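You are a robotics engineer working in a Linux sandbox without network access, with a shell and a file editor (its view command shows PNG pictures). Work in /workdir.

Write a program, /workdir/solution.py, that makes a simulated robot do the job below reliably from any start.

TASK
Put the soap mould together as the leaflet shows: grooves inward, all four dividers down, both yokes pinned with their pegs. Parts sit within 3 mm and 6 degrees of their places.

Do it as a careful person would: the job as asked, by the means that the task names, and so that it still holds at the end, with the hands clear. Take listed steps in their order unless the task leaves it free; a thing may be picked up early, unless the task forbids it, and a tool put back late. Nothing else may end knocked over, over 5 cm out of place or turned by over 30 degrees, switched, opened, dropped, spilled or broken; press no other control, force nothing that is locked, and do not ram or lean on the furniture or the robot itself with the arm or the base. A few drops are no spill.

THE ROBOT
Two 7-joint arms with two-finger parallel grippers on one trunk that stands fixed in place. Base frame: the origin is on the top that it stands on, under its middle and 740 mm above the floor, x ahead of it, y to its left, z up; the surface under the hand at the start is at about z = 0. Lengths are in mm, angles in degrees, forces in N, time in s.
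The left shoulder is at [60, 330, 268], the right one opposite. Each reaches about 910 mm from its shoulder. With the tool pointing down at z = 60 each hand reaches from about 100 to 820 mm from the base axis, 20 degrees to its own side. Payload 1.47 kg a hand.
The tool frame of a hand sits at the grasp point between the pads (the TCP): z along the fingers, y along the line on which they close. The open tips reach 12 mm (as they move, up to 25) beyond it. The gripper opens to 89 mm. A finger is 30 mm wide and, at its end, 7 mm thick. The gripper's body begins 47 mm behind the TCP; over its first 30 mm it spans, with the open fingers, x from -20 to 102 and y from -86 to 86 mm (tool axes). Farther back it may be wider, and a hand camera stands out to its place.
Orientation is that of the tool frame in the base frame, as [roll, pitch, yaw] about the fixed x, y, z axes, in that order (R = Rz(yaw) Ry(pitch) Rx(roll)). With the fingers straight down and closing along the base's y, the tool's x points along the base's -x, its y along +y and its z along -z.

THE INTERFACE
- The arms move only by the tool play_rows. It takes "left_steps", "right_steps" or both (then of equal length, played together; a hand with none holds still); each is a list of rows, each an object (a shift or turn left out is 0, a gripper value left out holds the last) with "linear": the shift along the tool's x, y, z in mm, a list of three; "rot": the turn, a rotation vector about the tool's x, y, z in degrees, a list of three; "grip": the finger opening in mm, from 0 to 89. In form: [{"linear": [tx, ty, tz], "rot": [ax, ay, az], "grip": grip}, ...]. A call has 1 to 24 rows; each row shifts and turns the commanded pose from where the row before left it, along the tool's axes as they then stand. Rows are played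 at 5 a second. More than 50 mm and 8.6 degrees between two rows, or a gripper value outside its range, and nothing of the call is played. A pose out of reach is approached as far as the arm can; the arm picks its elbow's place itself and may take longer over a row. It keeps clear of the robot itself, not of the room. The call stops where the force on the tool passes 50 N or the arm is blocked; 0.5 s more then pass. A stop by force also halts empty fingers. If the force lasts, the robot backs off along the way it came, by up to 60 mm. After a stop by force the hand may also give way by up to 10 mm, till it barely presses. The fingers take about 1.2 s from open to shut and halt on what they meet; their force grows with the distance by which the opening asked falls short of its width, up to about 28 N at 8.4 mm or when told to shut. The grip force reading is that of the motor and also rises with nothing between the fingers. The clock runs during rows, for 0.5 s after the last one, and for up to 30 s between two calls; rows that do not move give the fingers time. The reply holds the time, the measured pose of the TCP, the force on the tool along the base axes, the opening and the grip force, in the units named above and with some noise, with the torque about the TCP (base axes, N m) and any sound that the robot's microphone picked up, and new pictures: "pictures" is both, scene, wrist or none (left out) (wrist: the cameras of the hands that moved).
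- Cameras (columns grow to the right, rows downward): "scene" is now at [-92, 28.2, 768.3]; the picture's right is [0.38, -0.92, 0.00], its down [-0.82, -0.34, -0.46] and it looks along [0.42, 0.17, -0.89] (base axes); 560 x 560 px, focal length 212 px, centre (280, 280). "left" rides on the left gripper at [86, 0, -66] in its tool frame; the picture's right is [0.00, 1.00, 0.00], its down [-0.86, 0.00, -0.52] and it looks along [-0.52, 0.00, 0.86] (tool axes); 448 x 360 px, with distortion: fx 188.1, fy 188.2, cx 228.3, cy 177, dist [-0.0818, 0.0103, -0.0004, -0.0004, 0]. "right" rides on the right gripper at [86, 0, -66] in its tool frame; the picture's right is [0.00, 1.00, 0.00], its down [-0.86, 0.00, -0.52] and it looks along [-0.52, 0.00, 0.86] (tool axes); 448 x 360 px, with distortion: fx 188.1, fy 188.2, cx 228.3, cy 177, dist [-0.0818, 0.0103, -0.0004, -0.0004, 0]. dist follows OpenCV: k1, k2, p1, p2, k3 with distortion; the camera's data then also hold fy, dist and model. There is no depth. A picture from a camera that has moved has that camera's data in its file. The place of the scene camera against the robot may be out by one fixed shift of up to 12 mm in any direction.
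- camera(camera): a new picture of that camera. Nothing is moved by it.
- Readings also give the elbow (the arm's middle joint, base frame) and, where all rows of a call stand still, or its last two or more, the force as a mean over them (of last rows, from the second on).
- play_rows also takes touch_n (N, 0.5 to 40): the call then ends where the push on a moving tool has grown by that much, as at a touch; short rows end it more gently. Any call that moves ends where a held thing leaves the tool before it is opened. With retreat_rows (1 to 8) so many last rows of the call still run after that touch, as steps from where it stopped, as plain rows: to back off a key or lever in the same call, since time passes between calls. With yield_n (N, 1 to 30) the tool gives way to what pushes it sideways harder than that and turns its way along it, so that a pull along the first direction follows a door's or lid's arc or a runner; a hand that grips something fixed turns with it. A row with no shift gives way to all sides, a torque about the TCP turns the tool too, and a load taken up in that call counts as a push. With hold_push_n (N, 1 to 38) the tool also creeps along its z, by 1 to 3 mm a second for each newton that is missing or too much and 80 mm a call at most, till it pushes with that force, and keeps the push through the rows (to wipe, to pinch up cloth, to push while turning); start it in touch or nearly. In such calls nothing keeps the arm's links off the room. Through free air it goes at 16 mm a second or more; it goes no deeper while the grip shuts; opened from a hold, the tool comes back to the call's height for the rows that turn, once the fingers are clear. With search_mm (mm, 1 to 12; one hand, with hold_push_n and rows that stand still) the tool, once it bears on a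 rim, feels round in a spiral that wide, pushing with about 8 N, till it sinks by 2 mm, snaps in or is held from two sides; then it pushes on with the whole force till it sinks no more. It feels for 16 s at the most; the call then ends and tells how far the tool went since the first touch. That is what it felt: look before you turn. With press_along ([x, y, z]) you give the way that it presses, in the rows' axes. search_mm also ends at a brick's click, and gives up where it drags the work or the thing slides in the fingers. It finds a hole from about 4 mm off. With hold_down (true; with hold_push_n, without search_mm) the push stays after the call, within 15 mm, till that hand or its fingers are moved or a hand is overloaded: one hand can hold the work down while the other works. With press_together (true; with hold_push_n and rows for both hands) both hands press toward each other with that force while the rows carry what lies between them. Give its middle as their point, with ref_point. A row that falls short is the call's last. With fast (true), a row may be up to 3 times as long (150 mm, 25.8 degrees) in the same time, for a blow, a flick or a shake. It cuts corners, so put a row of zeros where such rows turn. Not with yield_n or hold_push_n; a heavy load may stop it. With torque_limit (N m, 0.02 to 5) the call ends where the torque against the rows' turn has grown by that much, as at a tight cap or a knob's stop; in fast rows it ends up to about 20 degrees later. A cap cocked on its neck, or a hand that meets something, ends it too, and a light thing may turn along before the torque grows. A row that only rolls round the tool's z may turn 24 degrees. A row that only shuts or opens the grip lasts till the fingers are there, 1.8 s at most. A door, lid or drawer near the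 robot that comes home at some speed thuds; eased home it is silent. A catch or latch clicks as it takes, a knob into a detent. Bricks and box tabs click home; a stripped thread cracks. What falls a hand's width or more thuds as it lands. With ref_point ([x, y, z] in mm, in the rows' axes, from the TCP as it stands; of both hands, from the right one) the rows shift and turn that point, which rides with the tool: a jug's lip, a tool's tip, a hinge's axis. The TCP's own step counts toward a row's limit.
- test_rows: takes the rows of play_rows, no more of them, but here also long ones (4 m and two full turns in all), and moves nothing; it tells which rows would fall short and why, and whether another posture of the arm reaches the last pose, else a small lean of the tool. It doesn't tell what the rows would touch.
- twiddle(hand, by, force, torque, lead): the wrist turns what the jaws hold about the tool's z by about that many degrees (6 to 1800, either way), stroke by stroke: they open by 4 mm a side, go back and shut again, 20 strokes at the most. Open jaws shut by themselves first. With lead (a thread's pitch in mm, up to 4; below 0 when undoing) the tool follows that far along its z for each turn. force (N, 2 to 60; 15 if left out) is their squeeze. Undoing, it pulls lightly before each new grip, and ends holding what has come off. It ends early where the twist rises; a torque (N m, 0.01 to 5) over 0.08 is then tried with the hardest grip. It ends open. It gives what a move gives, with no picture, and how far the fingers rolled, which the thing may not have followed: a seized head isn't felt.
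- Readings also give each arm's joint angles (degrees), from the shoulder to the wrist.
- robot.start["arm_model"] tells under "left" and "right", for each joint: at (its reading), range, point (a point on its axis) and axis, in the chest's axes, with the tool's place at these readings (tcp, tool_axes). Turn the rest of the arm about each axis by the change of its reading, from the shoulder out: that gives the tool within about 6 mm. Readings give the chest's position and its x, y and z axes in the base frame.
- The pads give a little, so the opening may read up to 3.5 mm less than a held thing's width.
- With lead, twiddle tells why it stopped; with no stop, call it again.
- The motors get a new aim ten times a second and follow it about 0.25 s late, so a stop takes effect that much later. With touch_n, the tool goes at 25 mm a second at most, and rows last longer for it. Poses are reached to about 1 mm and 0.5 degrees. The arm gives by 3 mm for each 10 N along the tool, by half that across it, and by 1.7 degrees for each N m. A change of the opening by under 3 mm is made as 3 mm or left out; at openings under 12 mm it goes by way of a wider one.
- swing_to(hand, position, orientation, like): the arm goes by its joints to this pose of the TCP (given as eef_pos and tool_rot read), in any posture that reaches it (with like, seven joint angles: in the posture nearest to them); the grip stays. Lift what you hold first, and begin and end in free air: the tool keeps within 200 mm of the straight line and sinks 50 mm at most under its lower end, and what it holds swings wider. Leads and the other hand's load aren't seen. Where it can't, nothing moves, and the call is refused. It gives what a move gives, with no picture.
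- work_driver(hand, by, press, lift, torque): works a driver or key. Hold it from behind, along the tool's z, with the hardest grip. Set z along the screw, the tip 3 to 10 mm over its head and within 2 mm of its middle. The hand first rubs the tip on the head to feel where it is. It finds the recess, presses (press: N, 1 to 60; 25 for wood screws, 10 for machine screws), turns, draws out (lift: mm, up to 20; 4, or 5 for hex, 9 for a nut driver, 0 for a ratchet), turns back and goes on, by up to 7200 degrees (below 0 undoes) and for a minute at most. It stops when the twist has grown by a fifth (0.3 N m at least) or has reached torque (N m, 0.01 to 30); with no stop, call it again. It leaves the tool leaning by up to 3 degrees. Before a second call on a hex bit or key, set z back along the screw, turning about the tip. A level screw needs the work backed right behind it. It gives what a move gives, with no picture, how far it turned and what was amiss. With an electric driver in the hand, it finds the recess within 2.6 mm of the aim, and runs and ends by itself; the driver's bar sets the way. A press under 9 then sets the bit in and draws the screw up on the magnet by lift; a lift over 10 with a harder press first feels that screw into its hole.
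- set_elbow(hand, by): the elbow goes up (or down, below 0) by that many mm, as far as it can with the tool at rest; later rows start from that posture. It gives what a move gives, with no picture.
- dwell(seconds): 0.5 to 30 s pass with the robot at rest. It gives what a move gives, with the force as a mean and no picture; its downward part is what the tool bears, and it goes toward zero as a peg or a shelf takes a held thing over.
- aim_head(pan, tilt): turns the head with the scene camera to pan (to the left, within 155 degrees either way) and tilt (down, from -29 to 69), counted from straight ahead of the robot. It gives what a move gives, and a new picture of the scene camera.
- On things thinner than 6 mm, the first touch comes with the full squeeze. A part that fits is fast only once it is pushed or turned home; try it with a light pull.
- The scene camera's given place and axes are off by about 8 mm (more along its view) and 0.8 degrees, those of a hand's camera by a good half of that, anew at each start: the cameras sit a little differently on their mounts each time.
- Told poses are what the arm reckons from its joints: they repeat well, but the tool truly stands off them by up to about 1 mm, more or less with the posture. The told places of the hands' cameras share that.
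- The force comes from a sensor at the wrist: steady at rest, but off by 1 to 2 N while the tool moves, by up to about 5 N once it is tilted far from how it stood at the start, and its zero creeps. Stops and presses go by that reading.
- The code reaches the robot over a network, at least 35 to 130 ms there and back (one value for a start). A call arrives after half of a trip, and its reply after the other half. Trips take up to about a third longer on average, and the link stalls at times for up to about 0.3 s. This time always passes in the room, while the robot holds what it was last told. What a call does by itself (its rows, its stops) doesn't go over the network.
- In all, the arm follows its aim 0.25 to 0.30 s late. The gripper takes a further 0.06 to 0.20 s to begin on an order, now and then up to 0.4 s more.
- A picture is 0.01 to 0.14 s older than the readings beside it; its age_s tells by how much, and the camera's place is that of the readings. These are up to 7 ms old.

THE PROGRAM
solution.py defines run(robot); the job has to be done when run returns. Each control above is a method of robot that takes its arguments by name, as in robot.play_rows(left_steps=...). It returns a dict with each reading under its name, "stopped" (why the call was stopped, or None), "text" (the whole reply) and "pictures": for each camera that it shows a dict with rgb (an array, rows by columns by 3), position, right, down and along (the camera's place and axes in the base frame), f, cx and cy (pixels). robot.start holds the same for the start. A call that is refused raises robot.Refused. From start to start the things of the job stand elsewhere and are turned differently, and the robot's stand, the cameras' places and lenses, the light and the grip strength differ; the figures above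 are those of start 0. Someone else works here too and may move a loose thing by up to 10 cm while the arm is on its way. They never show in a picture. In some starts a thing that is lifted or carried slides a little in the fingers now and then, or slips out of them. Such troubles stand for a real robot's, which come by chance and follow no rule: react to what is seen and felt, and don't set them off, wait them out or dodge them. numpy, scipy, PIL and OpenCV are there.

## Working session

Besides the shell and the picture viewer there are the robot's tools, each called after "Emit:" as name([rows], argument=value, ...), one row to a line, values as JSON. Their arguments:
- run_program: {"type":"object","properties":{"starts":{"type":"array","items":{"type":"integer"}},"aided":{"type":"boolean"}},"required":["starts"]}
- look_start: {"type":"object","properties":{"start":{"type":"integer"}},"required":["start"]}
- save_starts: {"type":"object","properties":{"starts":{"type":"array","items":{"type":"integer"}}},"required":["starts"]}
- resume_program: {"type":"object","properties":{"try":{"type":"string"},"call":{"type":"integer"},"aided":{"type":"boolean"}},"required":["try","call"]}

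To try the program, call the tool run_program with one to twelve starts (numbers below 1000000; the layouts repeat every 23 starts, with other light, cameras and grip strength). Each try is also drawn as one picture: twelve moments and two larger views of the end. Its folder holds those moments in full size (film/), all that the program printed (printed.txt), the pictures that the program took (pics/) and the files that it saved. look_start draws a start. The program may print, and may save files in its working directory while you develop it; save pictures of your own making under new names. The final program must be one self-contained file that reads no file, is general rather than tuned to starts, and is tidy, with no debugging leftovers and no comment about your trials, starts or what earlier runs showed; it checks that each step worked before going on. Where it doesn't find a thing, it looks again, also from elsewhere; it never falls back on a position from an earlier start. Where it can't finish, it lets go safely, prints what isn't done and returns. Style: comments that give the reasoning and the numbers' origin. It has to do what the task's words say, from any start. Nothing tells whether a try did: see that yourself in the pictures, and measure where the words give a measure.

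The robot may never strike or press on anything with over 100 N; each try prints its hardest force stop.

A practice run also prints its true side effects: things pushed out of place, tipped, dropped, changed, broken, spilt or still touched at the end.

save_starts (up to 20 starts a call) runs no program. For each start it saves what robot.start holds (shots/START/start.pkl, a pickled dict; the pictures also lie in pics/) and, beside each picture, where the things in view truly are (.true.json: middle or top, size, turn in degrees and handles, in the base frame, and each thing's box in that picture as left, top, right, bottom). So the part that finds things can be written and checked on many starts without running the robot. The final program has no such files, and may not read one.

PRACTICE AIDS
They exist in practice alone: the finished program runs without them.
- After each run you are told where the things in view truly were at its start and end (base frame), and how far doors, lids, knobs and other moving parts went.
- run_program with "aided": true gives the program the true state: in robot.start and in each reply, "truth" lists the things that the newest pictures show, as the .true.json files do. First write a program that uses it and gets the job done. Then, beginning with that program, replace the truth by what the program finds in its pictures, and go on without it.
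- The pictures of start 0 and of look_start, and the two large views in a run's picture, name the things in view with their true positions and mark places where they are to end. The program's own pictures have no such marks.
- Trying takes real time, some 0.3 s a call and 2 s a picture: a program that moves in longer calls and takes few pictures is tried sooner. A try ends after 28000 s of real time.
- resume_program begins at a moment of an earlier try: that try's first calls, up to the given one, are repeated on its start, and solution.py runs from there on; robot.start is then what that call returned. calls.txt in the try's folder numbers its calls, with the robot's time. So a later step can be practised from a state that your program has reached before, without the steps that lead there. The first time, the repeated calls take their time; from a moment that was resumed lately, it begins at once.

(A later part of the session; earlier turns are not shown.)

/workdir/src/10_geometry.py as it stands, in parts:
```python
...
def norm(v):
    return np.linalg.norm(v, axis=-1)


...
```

View /workdir/runs/033_start100/film.png

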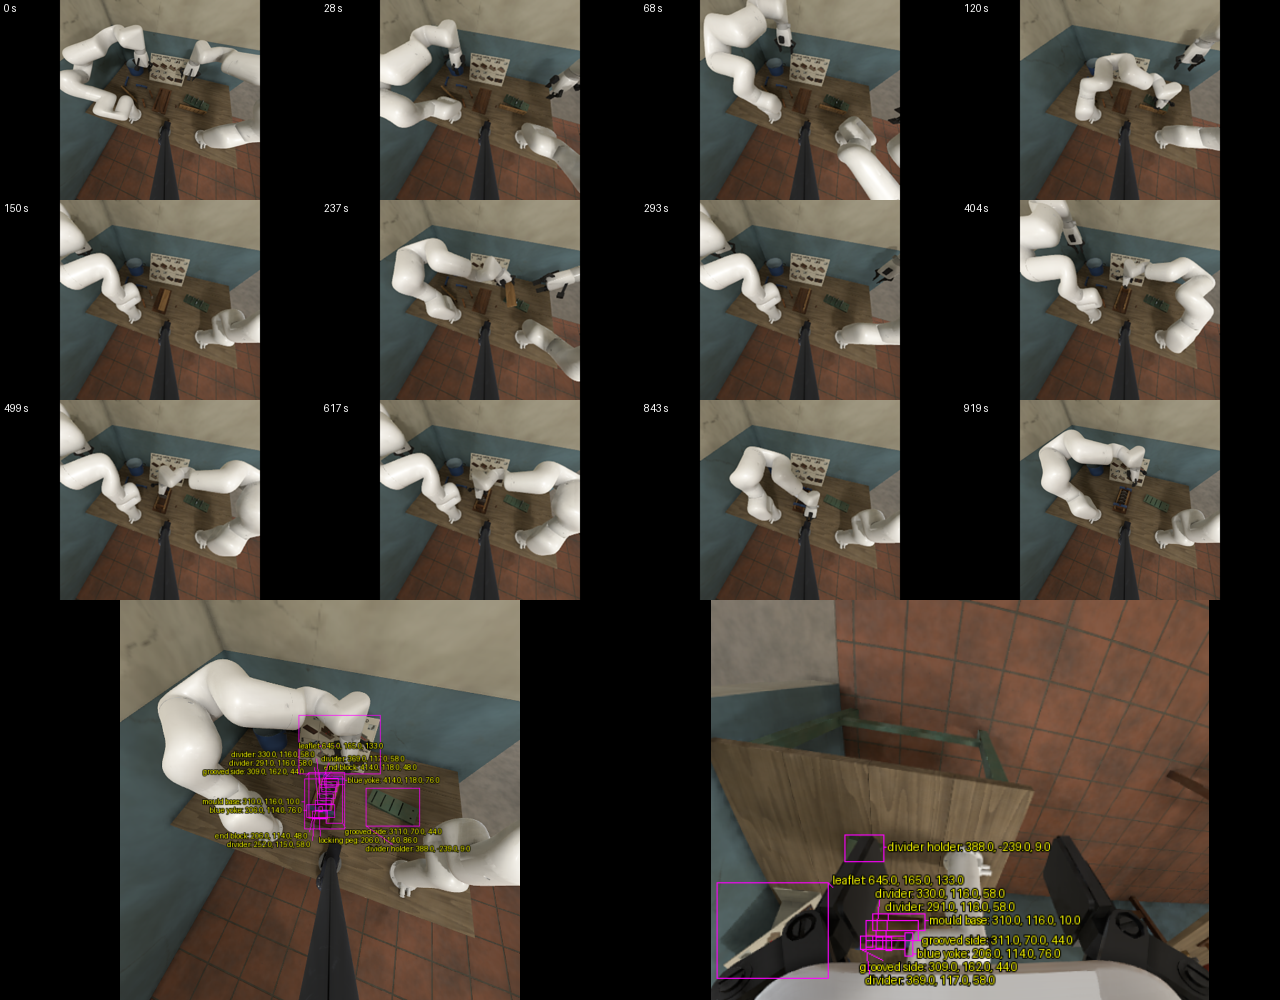

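Emit:
run_program(starts=[101,102,103,104,105,106,107,108,109,110,111,112])

```text
start 101: the program ran to its end; ended at 820 s after 442 calls; force stops 0; side effects: none; picture: runs/034_start101/film.png
truly, at the start (base frame, mm): mould base middle [303.0, -110.0, 10.0], turned -154.0 degrees; grooved side middle [319.0, 196.0, 33.0], turned 79.0 degrees; end block middle [419.0, 198.0, 28.0], turned -25.0 degrees; blue yoke middle [23.0, 167.0, 15.0], turned -61.0 degrees; locking peg middle [397.0, -593.0, 25.0], turned 167.0 degrees; grooved side middle [236.0, -435.0, 33.0], turned -88.0 degrees; end block middle [432.0, 76.0, 28.0], turned -102.0 degrees; blue yoke middle [288.0, 423.0, 15.0], turned -53.0 degrees; locking peg middle [480.0, -358.0, 25.0], turned 110.0 degrees; divider middle [342.0, -304.0, 42.0], turned -97.0 degrees; divider middle [336.0, -354.0, 42.0], turned -97.0 degrees; divider middle [330.0, -403.0, 42.0], turned -97.0 degrees; divider middle [323.0, -453.0, 42.0], turned -97.0 degrees; leaflet middle [632.0, -121.0, 133.0], turned -87.0 degrees; divider holder middle [329.0, -408.0, 9.0], turned -97.0 degrees
truly, at the end (base frame, mm): mould base middle [305.0, -107.0, 10.0], turned -154.0 degrees; grooved side middle [285.0, -66.0, 44.0], turned 26.0 degrees; end block middle [398.0, -61.0, 48.0], turned -154.0 degrees; blue yoke middle [210.0, -151.0, 76.0], turned 26.0 degrees; locking peg middle [398.0, -61.0, 86.0], turned -17.0 degrees; grooved side middle [325.0, -148.0, 44.0], turned -154.0 degrees; end block middle [211.0, -152.0, 48.0], turned 26.0 degrees; blue yoke middle [398.0, -61.0, 76.0], turned -154.0 degrees; locking peg middle [210.0, -151.0, 86.0], turned 0.0 degrees; divider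 middle [287.0, -116.0, 58.0], turned 26.0 degrees; divider middle [253.0, -132.0, 58.0], turned 26.0 degrees; divider middle [358.0, -82.0, 58.0], turned 26.0 degrees; divider middle [322.0, -98.0, 58.0], turned 26.0 degrees; soap pot middle [630.0, 390.0, 65.0], turned -82.0 degrees; divider holder middle [329.0, -408.0, 9.0], turned -97.0 degrees; leaflet middle [632.0, -121.0, 133.0], turned -87.0 degrees
Trying again: the fingers did not get hold of the yoke.
The mould is put together.

start 102: the program ran to its end; ended at 777 s after 413 calls; force stops 0; side effects: none; picture: runs/034_start102/film.png
truly, at the start (base frame, mm): mould base middle [275.0, -64.0, 10.0], turned -150.0 degrees; grooved side middle [235.0, 240.0, 33.0], turned 90.0 degrees; end block middle [493.0, 151.0, 28.0], turned -68.0 degrees; blue yoke middle [106.0, 104.0, 15.0], turned -92.0 degrees; locking peg middle [444.0, -331.0, 25.0], turned -132.0 degrees; grooved side middle [189.0, -350.0, 33.0], turned -106.0 degrees; end block middle [461.0, 341.0, 28.0], turned -9.0 degrees; blue yoke middle [387.0, 220.0, 15.0], turned -37.0 degrees; locking peg middle [392.0, -614.0, 25.0], turned 75.0 degrees; divider middle [350.0, -264.0, 42.0], turned -89.0 degrees; divider middle [351.0, -314.0, 42.0], turned -89.0 degrees; divider middle [352.0, -364.0, 42.0], turned -89.0 degrees; divider middle [353.0, -414.0, 42.0], turned -89.0 degrees; leaflet middle [625.0, -146.0, 133.0], turned -91.0 degrees; divider holder middle [352.0, -369.0, 9.0], turned -89.0 degrees
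truly, at the end (base frame, mm): mould base middle [268.0, -67.0, 10.0], turned -151.0 degrees; grooved side middle [290.0, -106.0, 44.0], turned -150.0 degrees; end block middle [358.0, -15.0, 48.0], turned 30.0 degrees; blue yoke middle [178.0, -119.0, 76.0], turned -151.0 degrees; locking peg middle [178.0, -119.0, 86.0], turned 77.0 degrees; grooved side middle [245.0, -27.0, 44.0], turned 30.0 degrees; end block middle [178.0, -119.0, 48.0], turned 30.0 degrees; blue yoke middle [358.0, -15.0, 76.0], turned -151.0 degrees; locking peg middle [358.0, -14.0, 86.0], turned -75.0 degrees; divider middle [251.0, -77.0, 58.0], turned 30.0 degrees; divider middle [217.0, -96.0, 58.0], turned 30.0 degrees; divider middle [319.0, -39.0, 58.0], turned 30.0 degrees; divider middle [285.0, -58.0, 58.0], turned 30.0 degrees; soap pot middle [630.0, 390.0, 65.0], turned -82.0 degrees; divider holder middle [352.0, -369.0, 9.0], turned -89.0 degrees
The mould is put together.

start 103: the program ran to its end; ended at 805 s after 436 calls; force stops 0; side effects: none; picture: runs/034_start103/film.png
truly, at the start (base frame, mm): mould base middle [353.0, 103.0, 10.0], turned 58.0 degrees; grooved side middle [222.0, 431.0, 33.0], turned 87.0 degrees; end block middle [163.0, 279.0, 28.0], turned -18.0 degrees; blue yoke middle [413.0, 355.0, 15.0], turned -65.0 degrees; locking peg middle [167.0, -273.0, 25.0], turned 55.0 degrees; grooved side middle [132.0, -108.0, 33.0], turned -82.0 degrees; end block middle [115.0, 107.0, 28.0], turned 71.0 degrees; blue yoke middle [333.0, 524.0, 15.0], turned -44.0 degrees; locking peg middle [444.0, -229.0, 25.0], turned -68.0 degrees; divider middle [350.0, -105.0, 42.0], turned -90.0 degrees; divider middle [350.0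, -155.0, 42.0], turned -90.0 degrees; divider middle [350.0, -205.0, 42.0], turned -90.0 degrees; divider middle [350.0, -255.0, 42.0], turned -90.0 degrees; divider holder middle [350.0, -210.0, 9.0], turned -90.0 degrees; leaflet middle [642.0, 124.0, 133.0], turned -93.0 degrees
truly, at the end (base frame, mm): mould base middle [353.0, 102.0, 10.0], turned 58.0 degrees; grooved side middle [391.0, 77.0, 44.0], turned -122.0 degrees; end block middle [297.0, 14.0, 48.0], turned 58.0 degrees; blue yoke middle [408.0, 191.0, 76.0], turned -122.0 degrees; locking peg middle [407.0, 191.0, 86.0], turned 169.0 degrees; grooved side middle [314.0, 127.0, 44.0], turned 58.0 degrees; end block middle [408.0, 190.0, 48.0], turned 57.0 degrees; blue yoke middle [297.0, 14.0, 76.0], turned -122.0 degrees; locking peg middle [297.0, 14.0, 86.0], turned 79.0 degrees; divider middle [363.0, 118.0, 58.0], turned -123.0 degrees; divider middle [321.0, 52.0, 58.0], turned -123.0 degrees; divider middle [384.0, 152.0, 58.0], turned -123.0 degrees; divider middle [342.0, 86.0, 58.0], turned 58.0 degrees; divider holder middle [350.0, -210.0, 9.0], turned -90.0 degrees; leaflet middle [642.0, 124.0, 133.0], turned -93.0 degrees
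The mould is put together.

start 104: the program ran to its end; ended at 801 s after 428 calls; force stops 0; side effects: none; picture: runs/034_start104/film.png
truly, at the start (base frame, mm): mould base middle [291.0, 316.0, 10.0], turned 93.0 degrees; grooved side middle [235.0, 638.0, 33.0], turned 82.0 degrees; end block middle [355.0, 730.0, 28.0], turned 4.0 degrees; blue yoke middle [390.0, 609.0, 15.0], turned -98.0 degrees; locking peg middle [540.0, 73.0, 25.0], turned 166.0 degrees; grooved side middle [148.0, 93.0, 33.0], turned -75.0 degrees; end block middle [130.0, 464.0, 28.0], turned 95.0 degrees; blue yoke middle [414.0, 807.0, 15.0], turned -19.0 degrees; locking peg middle [201.0, -116.0, 25.0], turned 180.0 degrees; divider middle [316.0, 100.0, 42.0], turned -91.0 degrees; divider middle [316.0, 50.0, 42.0], turned -91.0 degrees; divider middle [315.0, 0.0, 42.0], turned -91.0 degrees; divider middle [315.0, -50.0, 42.0], turned -91.0 degrees; divider holder middle [315.0, -5.0, 9.0], turned -91.0 degrees; leaflet middle [638.0, 320.0, 133.0], turned -85.0 degrees
truly, at the end (base frame, mm): mould base middle [294.0, 314.0, 10.0], turned 92.0 degrees; grooved side middle [340.0, 315.0, 44.0], turned -88.0 degrees; end block middle [300.0, 210.0, 48.0], turned -88.0 degrees; blue yoke middle [299.0, 210.0, 76.0], turned 92.0 degrees; locking peg middle [300.0, 209.0, 86.0], turned -90.0 degrees; grooved side middle [249.0, 311.0, 44.0], turned 92.0 degrees; end block middle [291.0, 418.0, 48.0], turned 92.0 degrees; blue yoke middle [291.0, 418.0, 76.0], turned -88.0 degrees; locking peg middle [291.0, 418.0, 86.0], turned -177.0 degrees; divider middle [295.0, 293.0, 58.0], turned -88.0 degrees; divider middle [292.0, 372.0, 58.0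], turned -88.0 degrees; divider middle [294.0, 333.0, 58.0], turned -88.0 degrees; divider middle [296.0, 255.0, 58.0], turned -88.0 degrees; divider holder middle [315.0, -5.0, 9.0], turned -91.0 degrees; leaflet middle [638.0, 320.0, 133.0], turned -85.0 degrees
The mould is put together.

start 105: the program ran to its end; ended at 867 s after 431 calls; force stops 0; side effects: none; picture: runs/034_start105/film.png
truly, at the start (base frame, mm): mould base middle [242.0, 172.0, 10.0], turned 176.0 degrees; grooved side middle [250.0, 569.0, 33.0], turned 91.0 degrees; end block middle [138.0, 557.0, 28.0], turned -117.0 degrees; blue yoke middle [422.0, 552.0, 15.0], turned -70.0 degrees; locking peg middle [318.0, 52.0, 25.0], turned -87.0 degrees; grooved side middle [121.0, -81.0, 33.0], turned -91.0 degrees; end block middle [193.0, 410.0, 28.0], turned 30.0 degrees; blue yoke middle [404.0, 362.0, 15.0], turned 138.0 degrees; locking peg middle [429.0, -68.0, 25.0], turned -53.0 degrees; divider middle [341.0, -6.0, 42.0], turned -89.0 degrees; divider middle [342.0, -56.0, 42.0], turned -89.0 degrees; divider middle [343.0, -106.0, 42.0], turned -89.0 degrees; divider middle [344.0, -156.0, 42.0], turned -89.0 degrees; leaflet middle [594.0, 117.0, 133.0], turned -90.0 degrees; divider holder middle [343.0, -111.0, 9.0], turned -89.0 degrees
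truly, at the end (base frame, mm): mould base middle [239.0, 171.0, 10.0], turned 175.0 degrees; grooved side middle [236.0, 126.0, 44.0], turned 175.0 degrees; end block middle [343.0, 162.0, 48.0], turned 175.0 degrees; blue yoke middle [136.0, 180.0, 76.0], turned -5.0 degrees; locking peg middle [136.0, 181.0, 86.0], turned -78.0 degrees; grooved side middle [244.0, 216.0, 44.0], turned -5.0 degrees; end block middle [136.0, 181.0, 48.0], turned -5.0 degrees; blue yoke middle [344.0, 162.0, 76.0], turned -5.0 degrees; locking peg middle [344.0, 162.0, 86.0], turned 31.0 degrees; divider middle [181.0, 176.0, 58.0], turned 175.0 degrees; divider middle [220.0, 173.0, 58.0], turned 175.0 degrees; divider middle [298.0, 166.0, 58.0], turned -5.0 degrees; divider middle [259.0, 169.0, 58.0], turned -5.0 degrees; divider holder middle [343.0, -111.0, 9.0], turned -89.0 degrees
The mould is put together.

start 106: the program ran to its end; ended at 773 s after 403 calls; force stops 0; side effects: none; picture: runs/034_start106/film.png
truly, at the start (base frame, mm): mould base middle [221.0, 305.0, 10.0], turned 83.0 degrees; grooved side middle [143.0, 599.0, 33.0], turned 64.0 degrees; end block middle [348.0, 263.0, 28.0], turned -7.0 degrees; blue yoke middle [455.0, 468.0, 15.0], turned -180.0 degrees; locking peg middle [374.0, -122.0, 25.0], turned 112.0 degrees; grooved side middle [249.0, 9.0, 33.0], turned -63.0 degrees; end block middle [305.0, 645.0, 28.0], turned -12.0 degrees; blue yoke middle [408.0, 673.0, 15.0], turned 91.0 degrees; locking peg middle [252.0, -190.0, 25.0], turned -139.0 degrees; divider middle [398.0, 146.0, 42.0], turned -84.0 degrees; divider middle [403.0, 97.0, 42.0], turned -84.0 degrees; divider middle [409.0, 47.0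, 42.0], turned -84.0 degrees; divider middle [414.0, -3.0, 42.0], turned -84.0 degrees; divider holder middle [409.0, 42.0, 9.0], turned -84.0 degrees; leaflet middle [610.0, 303.0, 133.0], turned -93.0 degrees
truly, at the end (base frame, mm): mould base middle [223.0, 302.0, 10.0], turned 82.0 degrees; grooved side middle [179.0, 308.0, 44.0], turned 82.0 degrees; end block middle [208.0, 198.0, 48.0], turned -98.0 degrees; blue yoke middle [238.0, 404.0, 76.0], turned 82.0 degrees; locking peg middle [208.0, 198.0, 86.0], turned -147.0 degrees; grooved side middle [268.0, 295.0, 44.0], turned -98.0 degrees; end block middle [238.0, 405.0, 48.0], turned -98.0 degrees; blue yoke middle [208.0, 198.0, 76.0], turned -96.0 degrees; locking peg middle [238.0, 405.0, 86.0], turned 146.0 degrees; divider middle [226.0, 322.0, 58.0], turned -98.0 degrees; divider middle [215.0, 244.0, 58.0], turned 82.0 degrees; divider middle [232.0, 360.0, 58.0], turned 82.0 degrees; divider middle [221.0, 283.0, 58.0], turned 82.0 degrees; leaflet middle [610.0, 303.0, 133.0], turned -93.0 degrees
The mould is put together.

start 107: the program ran to its end; ended at 764 s after 410 calls; force stops 0; side effects: none; picture: runs/034_start107/film.png
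truly, at the start (base frame, mm): mould base middle [279.0, 116.0, 10.0], turned -93.0 degrees; grooved side middle [205.0, 435.0, 33.0], turned 92.0 degrees; end block middle [114.0, 107.0, 28.0], turned -122.0 degrees; blue yoke middle [467.0, 212.0, 15.0], turned 176.0 degrees; locking peg middle [213.0, -97.0, 25.0], turned -109.0 degrees; grooved side middle [258.0, -257.0, 33.0], turned -99.0 degrees; end block middle [278.0, 376.0, 28.0], turned 62.0 degrees; blue yoke middle [437.0, 427.0, 15.0], turned -35.0 degrees; locking peg middle [124.0, -118.0, 25.0], turned 23.0 degrees; divider middle [378.0, -123.0, 42.0], turned -89.0 degrees; divider middle [379.0, -173.0, 42.0], turned -89.0 degrees; divider middle [380.0, -223.0, 42.0], turned -89.0 degrees; divider middle [381.0, -273.0, 42.0], turned -89.0 degrees; divider holder middle [380.0, -228.0, 9.0], turned -89.0 degrees; leaflet middle [611.0, 209.0, 133.0], turned -92.0 degrees
truly, at the end (base frame, mm): mould base middle [279.0, 117.0, 10.0], turned -94.0 degrees; grooved side middle [234.0, 121.0, 44.0], turned 86.0 degrees; end block middle [285.0, 221.0, 48.0], turned -94.0 degrees; blue yoke middle [285.0, 221.0, 76.0], turned -94.0 degrees; locking peg middle [273.0, 14.0, 86.0], turned -35.0 degrees; grooved side middle [324.0, 114.0, 44.0], turned -94.0 degrees; end block middle [273.0, 14.0, 48.0], turned 86.0 degrees; blue yoke middle [273.0, 14.0, 76.0], turned -93.0 degrees; locking peg middle [285.0, 222.0, 86.0], turned 3.0 degrees; divider middle [278.0, 98.0, 58.0], turned -94.0 degrees; divider middle [283.0, 175.0, 58.0], turned -94.0 degrees; divider middle [276.0, 59.0, 58.0], turned -94.0 degrees; divider middle [281.0, 137.0, 58.0], turned -94.0 degrees; divider holder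 middle [380.0, -228.0, 9.0], turned -89.0 degrees; leaflet middle [611.0, 209.0, 133.0], turned -92.0 degrees
The mould is put together.

start 108: the program ran to its end; ended at 866 s after 458 calls; force stops 0; side effects: none; picture: runs/034_start108/film.png
truly, at the start (base frame, mm): mould base middle [296.0, 276.0, 10.0], turned 160.0 degrees; grooved side middle [234.0, 663.0, 33.0], turned 83.0 degrees; end block middle [309.0, 458.0, 28.0], turned 142.0 degrees; blue yoke middle [403.0, 811.0, 15.0], turned -43.0 degrees; locking peg middle [79.0, 97.0, 25.0], turned 127.0 degrees; grooved side middle [222.0, 6.0, 33.0], turned -87.0 degrees; end block middle [332.0, 610.0, 28.0], turned 149.0 degrees; blue yoke middle [136.0, 544.0, 15.0], turned 4.0 degrees; locking peg middle [508.0, 102.0, 25.0], turned 32.0 degrees; divider middle [351.0, 66.0, 42.0], turned -97.0 degrees; divider middle [345.0, 16.0, 42.0], turned -97.0 degrees; divider middle [339.0, -33.0, 42.0], turned -97.0 degrees; divider middle [333.0, -83.0, 42.0], turned -97.0 degrees; divider holder middle [338.0, -38.0, 9.0], turned -97.0 degrees
truly, at the end (base frame, mm): mould base middle [297.0, 276.0, 10.0], turned 160.0 degrees; grooved side middle [313.0, 318.0, 44.0], turned -20.0 degrees; end block middle [199.0, 311.0, 48.0], turned 160.0 degrees; blue yoke middle [395.0, 240.0, 76.0], turned 160.0 degrees; locking peg middle [199.0, 311.0, 86.0], turned 166.0 degrees; grooved side middle [282.0, 233.0, 44.0], turned 160.0 degrees; end block middle [395.0, 240.0, 48.0], turned 160.0 degrees; blue yoke middle [199.0, 311.0, 76.0], turned -20.0 degrees; locking peg middle [395.0, 240.0, 86.0], turned -130.0 degrees; divider middle [315.0, 269.0, 58.0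], turned -20.0 degrees; divider middle [243.0, 295.0, 58.0], turned 160.0 degrees; divider middle [279.0, 282.0, 58.0], turned 160.0 degrees; divider middle [352.0, 256.0, 58.0], turned -20.0 degrees; divider holder middle [338.0, -38.0, 9.0], turned -97.0 degrees; leaflet middle [611.0, 347.0, 133.0], turned -90.0 degrees
Trying again: the divider has slipped out of the fingers.
The mould is put together.

start 109: the program ran to its end; ended at 767 s after 420 calls; force stops 0; side effects: none; picture: runs/034_start109/film.png
truly, at the start (base frame, mm): mould base middle [249.0, -118.0, 10.0], turned 1.0 degrees; grooved side middle [163.0, 149.0, 33.0], turned 91.0 degrees; end block middle [303.0, -329.0, 28.0], turned -66.0 degrees; blue yoke middle [332.0, 60.0, 15.0], turned 164.0 degrees; locking peg middle [351.0, -713.0, 25.0], turned -171.0 degrees; grooved side middle [202.0, -415.0, 33.0], turned -98.0 degrees; end block middle [233.0, 88.0, 28.0], turned 171.0 degrees; blue yoke middle [337.0, 213.0, 15.0], turned 117.0 degrees; divider middle [326.0, -407.0, 42.0], turned -89.0 degrees; divider middle [327.0, -457.0, 42.0], turned -89.0 degrees; divider middle [328.0, -557.0, 42.0], turned -89.0 degrees; leaflet middle [622.0, -311.0, 133.0], turned -89.0 degrees; soap pot middle [630.0, 290.0, 65.0], turned -82.0 degrees; divider holder middle [328.0, -512.0, 9.0], turned -89.0 degrees
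truly, at the end (base frame, mm): mould base middle [256.0, -119.0, 10.0], turned 1.0 degrees; grooved side middle [258.0, -164.0, 44.0], turned -179.0 degrees; end block middle [153.0, -120.0, 48.0], turned 1.0 degrees; blue yoke middle [360.0, -118.0, 76.0], turned -179.0 degrees; locking peg middle [361.0, -118.0, 86.0], turned -169.0 degrees; grooved side middle [256.0, -73.0, 44.0], turned 1.0 degrees; end block middle [360.0, -117.0, 48.0], turned -179.0 degrees; blue yoke middle [152.0, -120.0, 76.0], turned -179.0 degrees; locking peg middle [152.0, -120.0, 86.0], turned 73.0 degrees; divider middle [199.0, -120.0, 58.0], turned 1.0 degrees; divider middle [315.0, -117.0, 58.0], turned 1.0 degrees; divider middle [237.0, -120.0, 58.0], turned 1.0 degrees; divider middle [276.0, -119.0, 58.0], turned 1.0 degrees; leaflet middle [622.0, -311.0, 133.0], turned -89.0 degrees; divider holder middle [328.0, -512.0, 9.0], turned -89.0 degrees
The mould is put together.

start 110: the program ran to its end; ended at 739 s after 412 calls; force stops 0; side effects: none; picture: runs/034_start110/film.png
truly, at the start (base frame, mm): mould base middle [236.0, 213.0, 10.0], turned -103.0 degrees; grooved side middle [250.0, 565.0, 33.0], turned 88.0 degrees; end block middle [455.0, 240.0, 28.0], turned -175.0 degrees; blue yoke middle [341.0, 606.0, 15.0], turned -128.0 degrees; locking peg middle [457.0, -175.0, 25.0], turned 31.0 degrees; grooved side middle [174.0, -123.0, 33.0], turned -67.0 degrees; end block middle [374.0, 448.0, 28.0], turned 164.0 degrees; blue yoke middle [144.0, 475.0, 15.0], turned 9.0 degrees; locking peg middle [462.0, 16.0, 25.0], turned -12.0 degrees; divider middle [367.0, -3.0, 42.0], turned -96.0 degrees; divider middle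 [362.0, -53.0, 42.0], turned -96.0 degrees; divider middle [356.0, -103.0, 42.0], turned -96.0 degrees; divider middle [351.0, -153.0, 42.0], turned -96.0 degrees; leaflet middle [627.0, 276.0, 133.0], turned -85.0 degrees; divider holder middle [356.0, -108.0, 9.0], turned -96.0 degrees; soap pot middle [630.0, 690.0, 65.0], turned -82.0 degrees
truly, at the end (base frame, mm): mould base middle [237.0, 212.0, 10.0], turned -104.0 degrees; grooved side middle [281.0, 200.0, 44.0], turned -104.0 degrees; end block middle [211.0, 110.0, 48.0], turned -104.0 degrees; blue yoke middle [211.0, 110.0, 76.0], turned 75.0 degrees; locking peg middle [264.0, 313.0, 86.0], turned 31.0 degrees; grooved side middle [193.0, 223.0, 44.0], turned 76.0 degrees; end block middle [264.0, 313.0, 48.0], turned 76.0 degrees; blue yoke middle [264.0, 313.0, 76.0], turned -104.0 degrees; locking peg middle [210.0, 110.0, 86.0], turned 140.0 degrees; divider middle [232.0, 193.0, 58.0], turned -104.0 degrees; divider middle [223.0, 155.0, 58.0], turned -104.0 degrees; divider middle [252.0, 268.0, 58.0], turned -104.0 degrees; divider middle [242.0, 230.0, 58.0], turned -104.0 degrees; divider holder middle [356.0, -108.0, 9.0], turned -96.0 degrees
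The mould is put together.

start 111: the program ran to its end; ended at 786 s after 435 calls; force stops 0; side effects: none; picture: runs/034_start111/film.png
truly, at the start (base frame, mm): mould base middle [170.0, -99.0, 10.0], turned 105.0 degrees; grooved side middle [298.0, 202.0, 33.0], turned 66.0 degrees; end block middle [48.0, 138.0, 28.0], turned -178.0 degrees; blue yoke middle [410.0, -27.0, 15.0], turned -83.0 degrees; locking peg middle [418.0, -540.0, 25.0], turned -80.0 degrees; grooved side middle [193.0, -426.0, 33.0], turned -109.0 degrees; end block middle [419.0, 127.0, 28.0], turned 179.0 degrees; blue yoke middle [380.0, 405.0, 15.0], turned -126.0 degrees; locking peg middle [329.0, -512.0, 25.0], turned -96.0 degrees; divider middle [363.0, -198.0, 42.0], turned -86.0 degrees; divider middle [366.0, -248.0, 42.0], turned -86.0 degrees; divider middle [369.0, -298.0, 42.0], turned -86.0 degrees; divider middle [372.0, -348.0, 42.0], turned -86.0 degrees; divider holder middle [369.0, -303.0, 9.0], turned -86.0 degrees; leaflet middle [609.0, -139.0, 133.0], turned -93.0 degrees
truly, at the end (base frame, mm): mould base middle [173.0, -100.0, 10.0], turned 104.0 degrees; grooved side middle [217.0, -89.0, 44.0], turned -76.0 degrees; end block middle [199.0, -201.0, 48.0], turned 104.0 degrees; blue yoke middle [148.0, 1.0, 76.0], turned 104.0 degrees; locking peg middle [199.0, -201.0, 86.0], turned -64.0 degrees; grooved side middle [129.0, -111.0, 44.0], turned 104.0 degrees; end block middle [148.0, 1.0, 48.0], turned -76.0 degrees; blue yoke middle [199.0, -201.0, 76.0], turned -76.0 degrees; locking peg middle [148.0, 1.0, 86.0], turned -67.0 degrees; divider middle [168.0, -81.0, 58.0], turned -76.0 degrees; divider middle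 [177.0, -119.0, 58.0], turned -76.0 degrees; divider middle [158.0, -44.0, 58.0], turned -76.0 degrees; divider middle [187.0, -157.0, 58.0], turned -76.0 degrees; divider holder middle [369.0, -303.0, 9.0], turned -86.0 degrees; leaflet middle [609.0, -139.0, 133.0], turned -93.0 degrees
The mould is put together.

start 112: the program ran to its end; ended at 1170 s after 566 calls; force stops 0; side effects: none; picture: runs/034_start112/film.png
truly, at the start (base frame, mm): mould base middle [337.0, 6.0, 10.0], turned -117.0 degrees; grooved side middle [236.0, 367.0, 33.0], turned 86.0 degrees; end block middle [337.0, 314.0, 28.0], turned -94.0 degrees; blue yoke middle [99.0, 147.0, 15.0], turned -147.0 degrees; locking peg middle [161.0, -343.0, 9.0], turned 94.0 degrees; grooved side middle [231.0, -360.0, 33.0], turned -98.0 degrees; end block middle [320.0, 231.0, 28.0], turned 89.0 degrees; blue yoke middle [360.0, 426.0, 15.0], turned 88.0 degrees; locking peg middle [416.0, -432.0, 25.0], turned -103.0 degrees; divider middle [338.0, -202.0, 42.0], turned -88.0 degrees; divider middle [339.0, -252.0, 42.0], turned -88.0 degrees; divider middle [341.0, -302.0, 42.0], turned -88.0 degrees; divider middle [343.0, -352.0, 42.0], turned -88.0 degrees; divider holder middle [341.0, -307.0, 9.0], turned -88.0 degrees; leaflet middle [601.0, 90.0, 133.0], turned -87.0 degrees
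truly, at the end (base frame, mm): mould base middle [332.0, 1.0, 10.0], turned -117.0 degrees; grooved side middle [373.0, -20.0, 44.0], turned -117.0 degrees; end block middle [286.0, -93.0, 48.0], turned -117.0 degrees; blue yoke middle [379.0, 94.0, 76.0], turned -117.0 degrees; locking peg middle [286.0, -93.0, 86.0], turned 179.0 degrees; grooved side middle [292.0, 21.0, 44.0], turned 63.0 degrees; end block middle [380.0, 93.0, 48.0], turned 63.0 degrees; blue yoke middle [286.0, -93.0, 76.0], turned 63.0 degrees; locking peg middle [379.0, 93.0, 86.0], turned -15.0 degrees; divider middle [323.0, -17.0, 58.0], turned -117.0 degrees; divider middle [358.0, 53.0, 58.0], turned -117.0 degrees; divider middle [307.0, -52.0, 58.0], turned 63.0 degrees; divider middle [342.0, 18.0, 58.0], turned 63.0 degrees; divider holder middle [341.0, -307.0, 9.0], turned -88.0 degrees; leaflet middle [601.0, 90.0, 133.0], turned -87.0 degrees
Trying again: the grooved side has slipped out of the fingers.
Trying again: the end block has slipped out of the fingers.
Trying again: the peg has slipped out of the fingers.
The mould is put together.
```

```bash
cd /workdir && cat runs/034_start112/printed.txt | cut -c1-300 | head; ls runs/034_start112 runs/034_start112/film | head -30; cmp solution.py runs/034_start112/solution.py && echo same
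```

```text
Trying again: the grooved side has slipped out of the fingers.
Trying again: the end block has slipped out of the fingers.
Trying again: the peg has slipped out of the fingers.
The mould is put together.
runs/034_start112:
calls.txt
film
film.png
pics
printed.txt
solution.py

runs/034_start112/film:
00_0s.png
01_41s.png
02_65s.png
03_136s.png
04_201s.png
05_285s.png
06_358s.png
07_494s.png
08_679s.png
09_896s.png
10_996s.png
11_1170s.png
same
```

View /workdir/runs/034_start112/film.png

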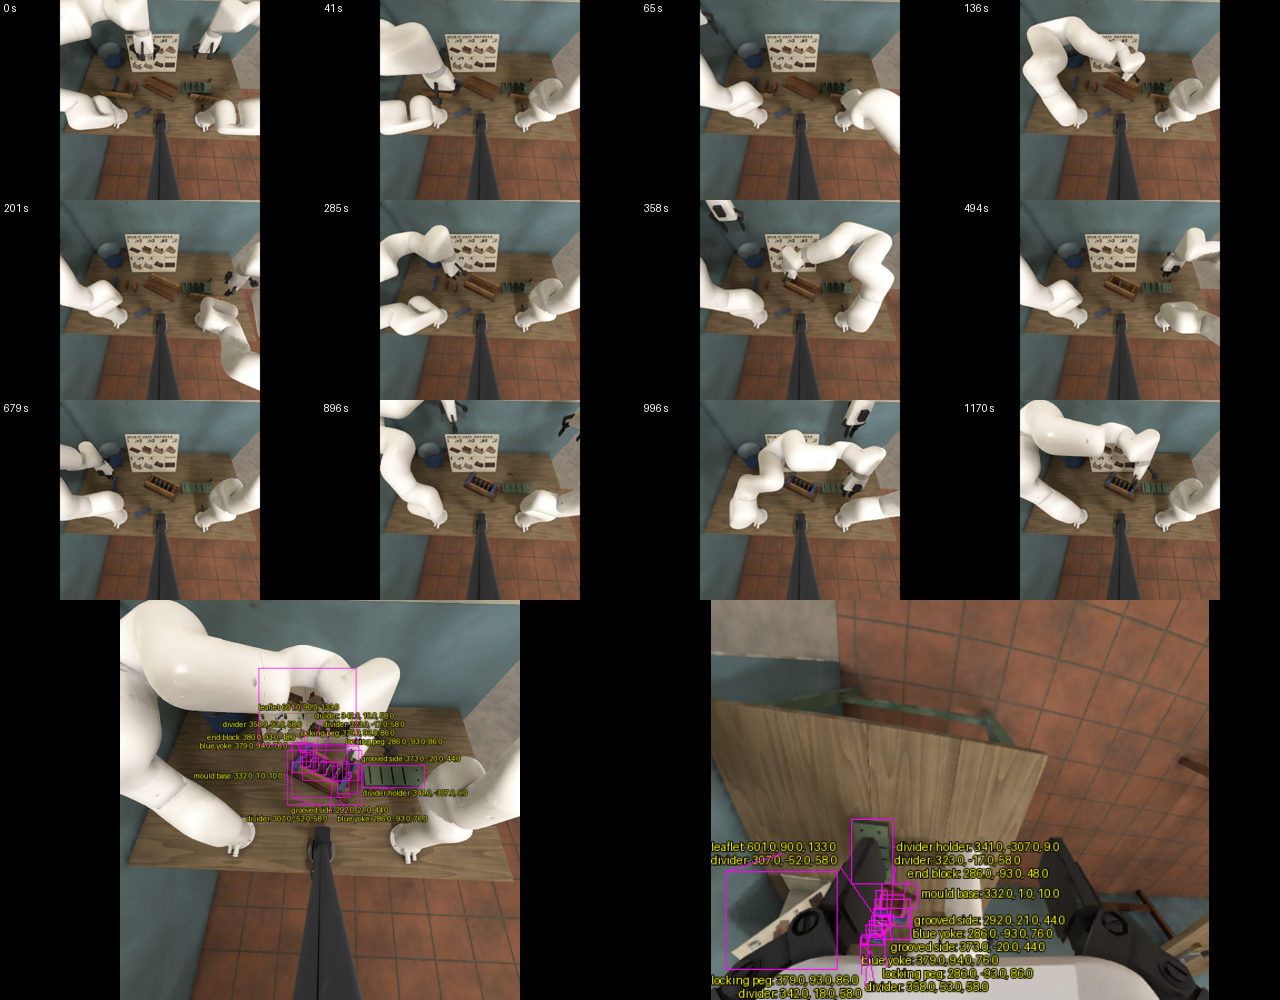

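```bash
cd /workdir/dev && cat > verify.py <<'E'
import sys, numpy as np
# per line: start | base x y yaw | kind x y z yaw ; ...
Z=dict(s=44,e=48,d=58,y=76,p=86)
PL=dict(s=[(0,45.5),(0,-45.5)],e=[(104.2,0),(-104.2,0)],y=[(104.2,0),(-104.2,0)],p=[(104.2,0),(-104.2,0)],d=[(x,0) for x in(-58.5,-19.5,19.5,58.5)])
w=lambda a,p:(a+p/2)%p-p/2
for line in open(sys.argv[1]):
    if not line.strip(): continue
    s,b,rest=line.split('|'); bx,by,ba=map(float,b.split()); c,n=np.cos(np.radians(ba)),np.sin(np.radians(ba))
    used=set(); D=A=0; inward=True
    for it in rest.split(';'):
        k,x,y,z,a=it.split(); x,y,z,a=map(float,(x,y,z,a))
        u,v=c*(x-bx)+n*(y-by),-n*(x-bx)+c*(y-by)
        d=[np.linalg.norm([u-p[0],v-p[1],z-Z[k]]) for p in PL[k]]; i=int(np.argmin(d)); used.add((k,i)); D=max(D,d[i])
        if k=='s': e=abs(w(a-ba-(0 if v>0 else 180),360)); inward&=e<6; A=max(A,e)
        elif k!='p': A=max(A,abs(w(a-ba,180)))
    print(s,'places filled',len(used),'of 12, worst %.1f mm, %.0f deg,'%(D,A),'grooves inward' if inward else 'WRONG', 'OK' if len(used)==12 and D<=3 and A<=6 and inward else 'FAIL')
E
cat > ends1.txt <<'E'
100|310 116 1|s 309 162 44 1;e 414 118 48 -179;y 414 118 76 -179;p 414 118 86 0;s 311 70 44 -179;e 206 114 48 -179;y 206 114 76 3;p 206 114 86 0;d 291 116 58 1;d 369 117 58 1;d 252 115 58 2;d 330 116 58 1
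101|305 -107 -154|s 285 -66 44 26;e 398 -61 48 -154;y 210 -151 76 26;p 398 -61 86 0;s 325 -148 44 -154;e 211 -152 48 26;y 398 -61 76 -154;p 210 -151 86 0;d 287 -116 58 26;d 253 -132 58 26;d 358 -82 58 26;d 322 -98 58 26
102|268 -67 -151|s 290 -106 44 -150;e 358 -15 48 30;y 178 -119 76 -151;p 178 -119 86 0;s 245 -27 44 30;e 178 -119 48 30;y 358 -15 76 -151;p 358 -14 86 0;d 251 -77 58 30;d 217 -96 58 30;d 319 -39 58 30;d 285 -58 58 30
103|353 102 58|s 391 77 44 -122;e 297 14 48 58;y 408 191 76 -122;p 407 191 86 0;s 314 127 44 58;e 408 190 48 57;y 297 14 76 -122;p 297 14 86 0;d 363 118 58 -123;d 321 52 58 -123;d 384 152 58 -123;d 342 86 58 58
104|294 314 92|s 340 315 44 -88;e 300 210 48 -88;y 299 210 76 92;p 300 209 86 0;s 249 311 44 92;e 291 418 48 92;y 291 418 76 -88;p 291 418 86 0;d 295 293 58 -88;d 292 372 58 -88;d 294 333 58 -88;d 296 255 58 -88
105|239 171 175|s 236 126 44 175;e 343 162 48 175;y 136 180 76 -5;p 136 181 86 0;s 244 216 44 -5;e 136 181 48 -5;y 344 162 76 -5;p 344 162 86 0;d 181 176 58 175;d 220 173 58 175;d 298 166 58 -5;d 259 169 58 -5
106|223 302 82|s 179 308 44 82;e 208 198 48 -98;y 238 404 76 82;p 208 198 86 0;s 268 295 44 -98;e 238 405 48 -98;y 208 198 76 -96;p 238 405 86 0;d 226 322 58 -98;d 215 244 58 82;d 232 360 58 82;d 221 283 58 82
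107|279 117 -94|s 234 121 44 86;e 285 221 48 -94;y 285 221 76 -94;p 273 14 86 0;s 324 114 44 -94;e 273 14 48 86;y 273 14 76 -93;p 285 222 86 0;d 278 98 58 -94;d 283 175 58 -94;d 276 59 58 -94;d 281 137 58 -94
108|297 276 160|s 313 318 44 -20;e 199 311 48 160;y 395 240 76 160;p 199 311 86 0;s 282 233 44 160;e 395 240 48 160;y 199 311 76 -20;p 395 240 86 0;d 315 269 58 -20;d 243 295 58 160;d 279 282 58 160;d 352 256 58 -20
109|256 -119 1|s 258 -164 44 -179;e 153 -120 48 1;y 360 -118 76 -179;p 361 -118 86 0;s 256 -73 44 1;e 360 -117 48 -179;y 152 -120 76 -179;p 152 -120 86 0;d 199 -120 58 1;d 315 -117 58 1;d 237 -120 58 1;d 276 -119 58 1
110|237 212 -104|s 281 200 44 -104;e 211 110 48 -104;y 211 110 76 75;p 264 313 86 0;s 193 223 44 76;e 264 313 48 76;y 264 313 76 -104;p 210 110 86 0;d 232 193 58 -104;d 223 155 58 -104;d 252 268 58 -104;d 242 230 58 -104
111|173 -100 104|s 217 -89 44 -76;e 199 -201 48 104;y 148 1 76 104;p 199 -201 86 0;s 129 -111 44 104;e 148 1 48 -76;y 199 -201 76 -76;p 148 1 86 0;d 168 -81 58 -76;d 177 -119 58 -76;d 158 -44 58 -76;d 187 -157 58 -76
112|332 1 -117|s 373 -20 44 -117;e 286 -93 48 -117;y 379 94 76 -117;p 286 -93 86 0;s 292 21 44 63;e 380 93 48 63;y 286 -93 76 63;p 379 93 86 0;d 323 -17 58 -117;d 358 53 58 -117;d 307 -52 58 63;d 342 18 58 63
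E
python verify.py ends1.txt
```

```text
100 places filled 12 of 12, worst 0.6 mm, 2 deg, grooves inward OK
101 places filled 12 of 12, worst 2.2 mm, 0 deg, grooves inward OK
102 places filled 12 of 12, worst 2.7 mm, 1 deg, grooves inward OK
103 places filled 12 of 12, worst 1.4 mm, 1 deg, grooves inward OK
104 places filled 12 of 12, worst 2.5 mm, 0 deg, grooves inward OK
105 places filled 12 of 12, worst 1.2 mm, 0 deg, grooves inward OK
106 places filled 12 of 12, worst 1.3 mm, 2 deg, grooves inward OK
107 places filled 12 of 12, worst 1.6 mm, 1 deg, grooves inward OK
108 places filled 12 of 12, worst 1.4 mm, 0 deg, grooves inward OK
109 places filled 12 of 12, worst 1.5 mm, 0 deg, grooves inward OK
110 places filled 12 of 12, worst 2.0 mm, 1 deg, grooves inward OK
111 places filled 12 of 12, worst 1.1 mm, 0 deg, grooves inward OK
112 places filled 12 of 12, worst 1.8 mm, 0 deg, grooves inward OK
```

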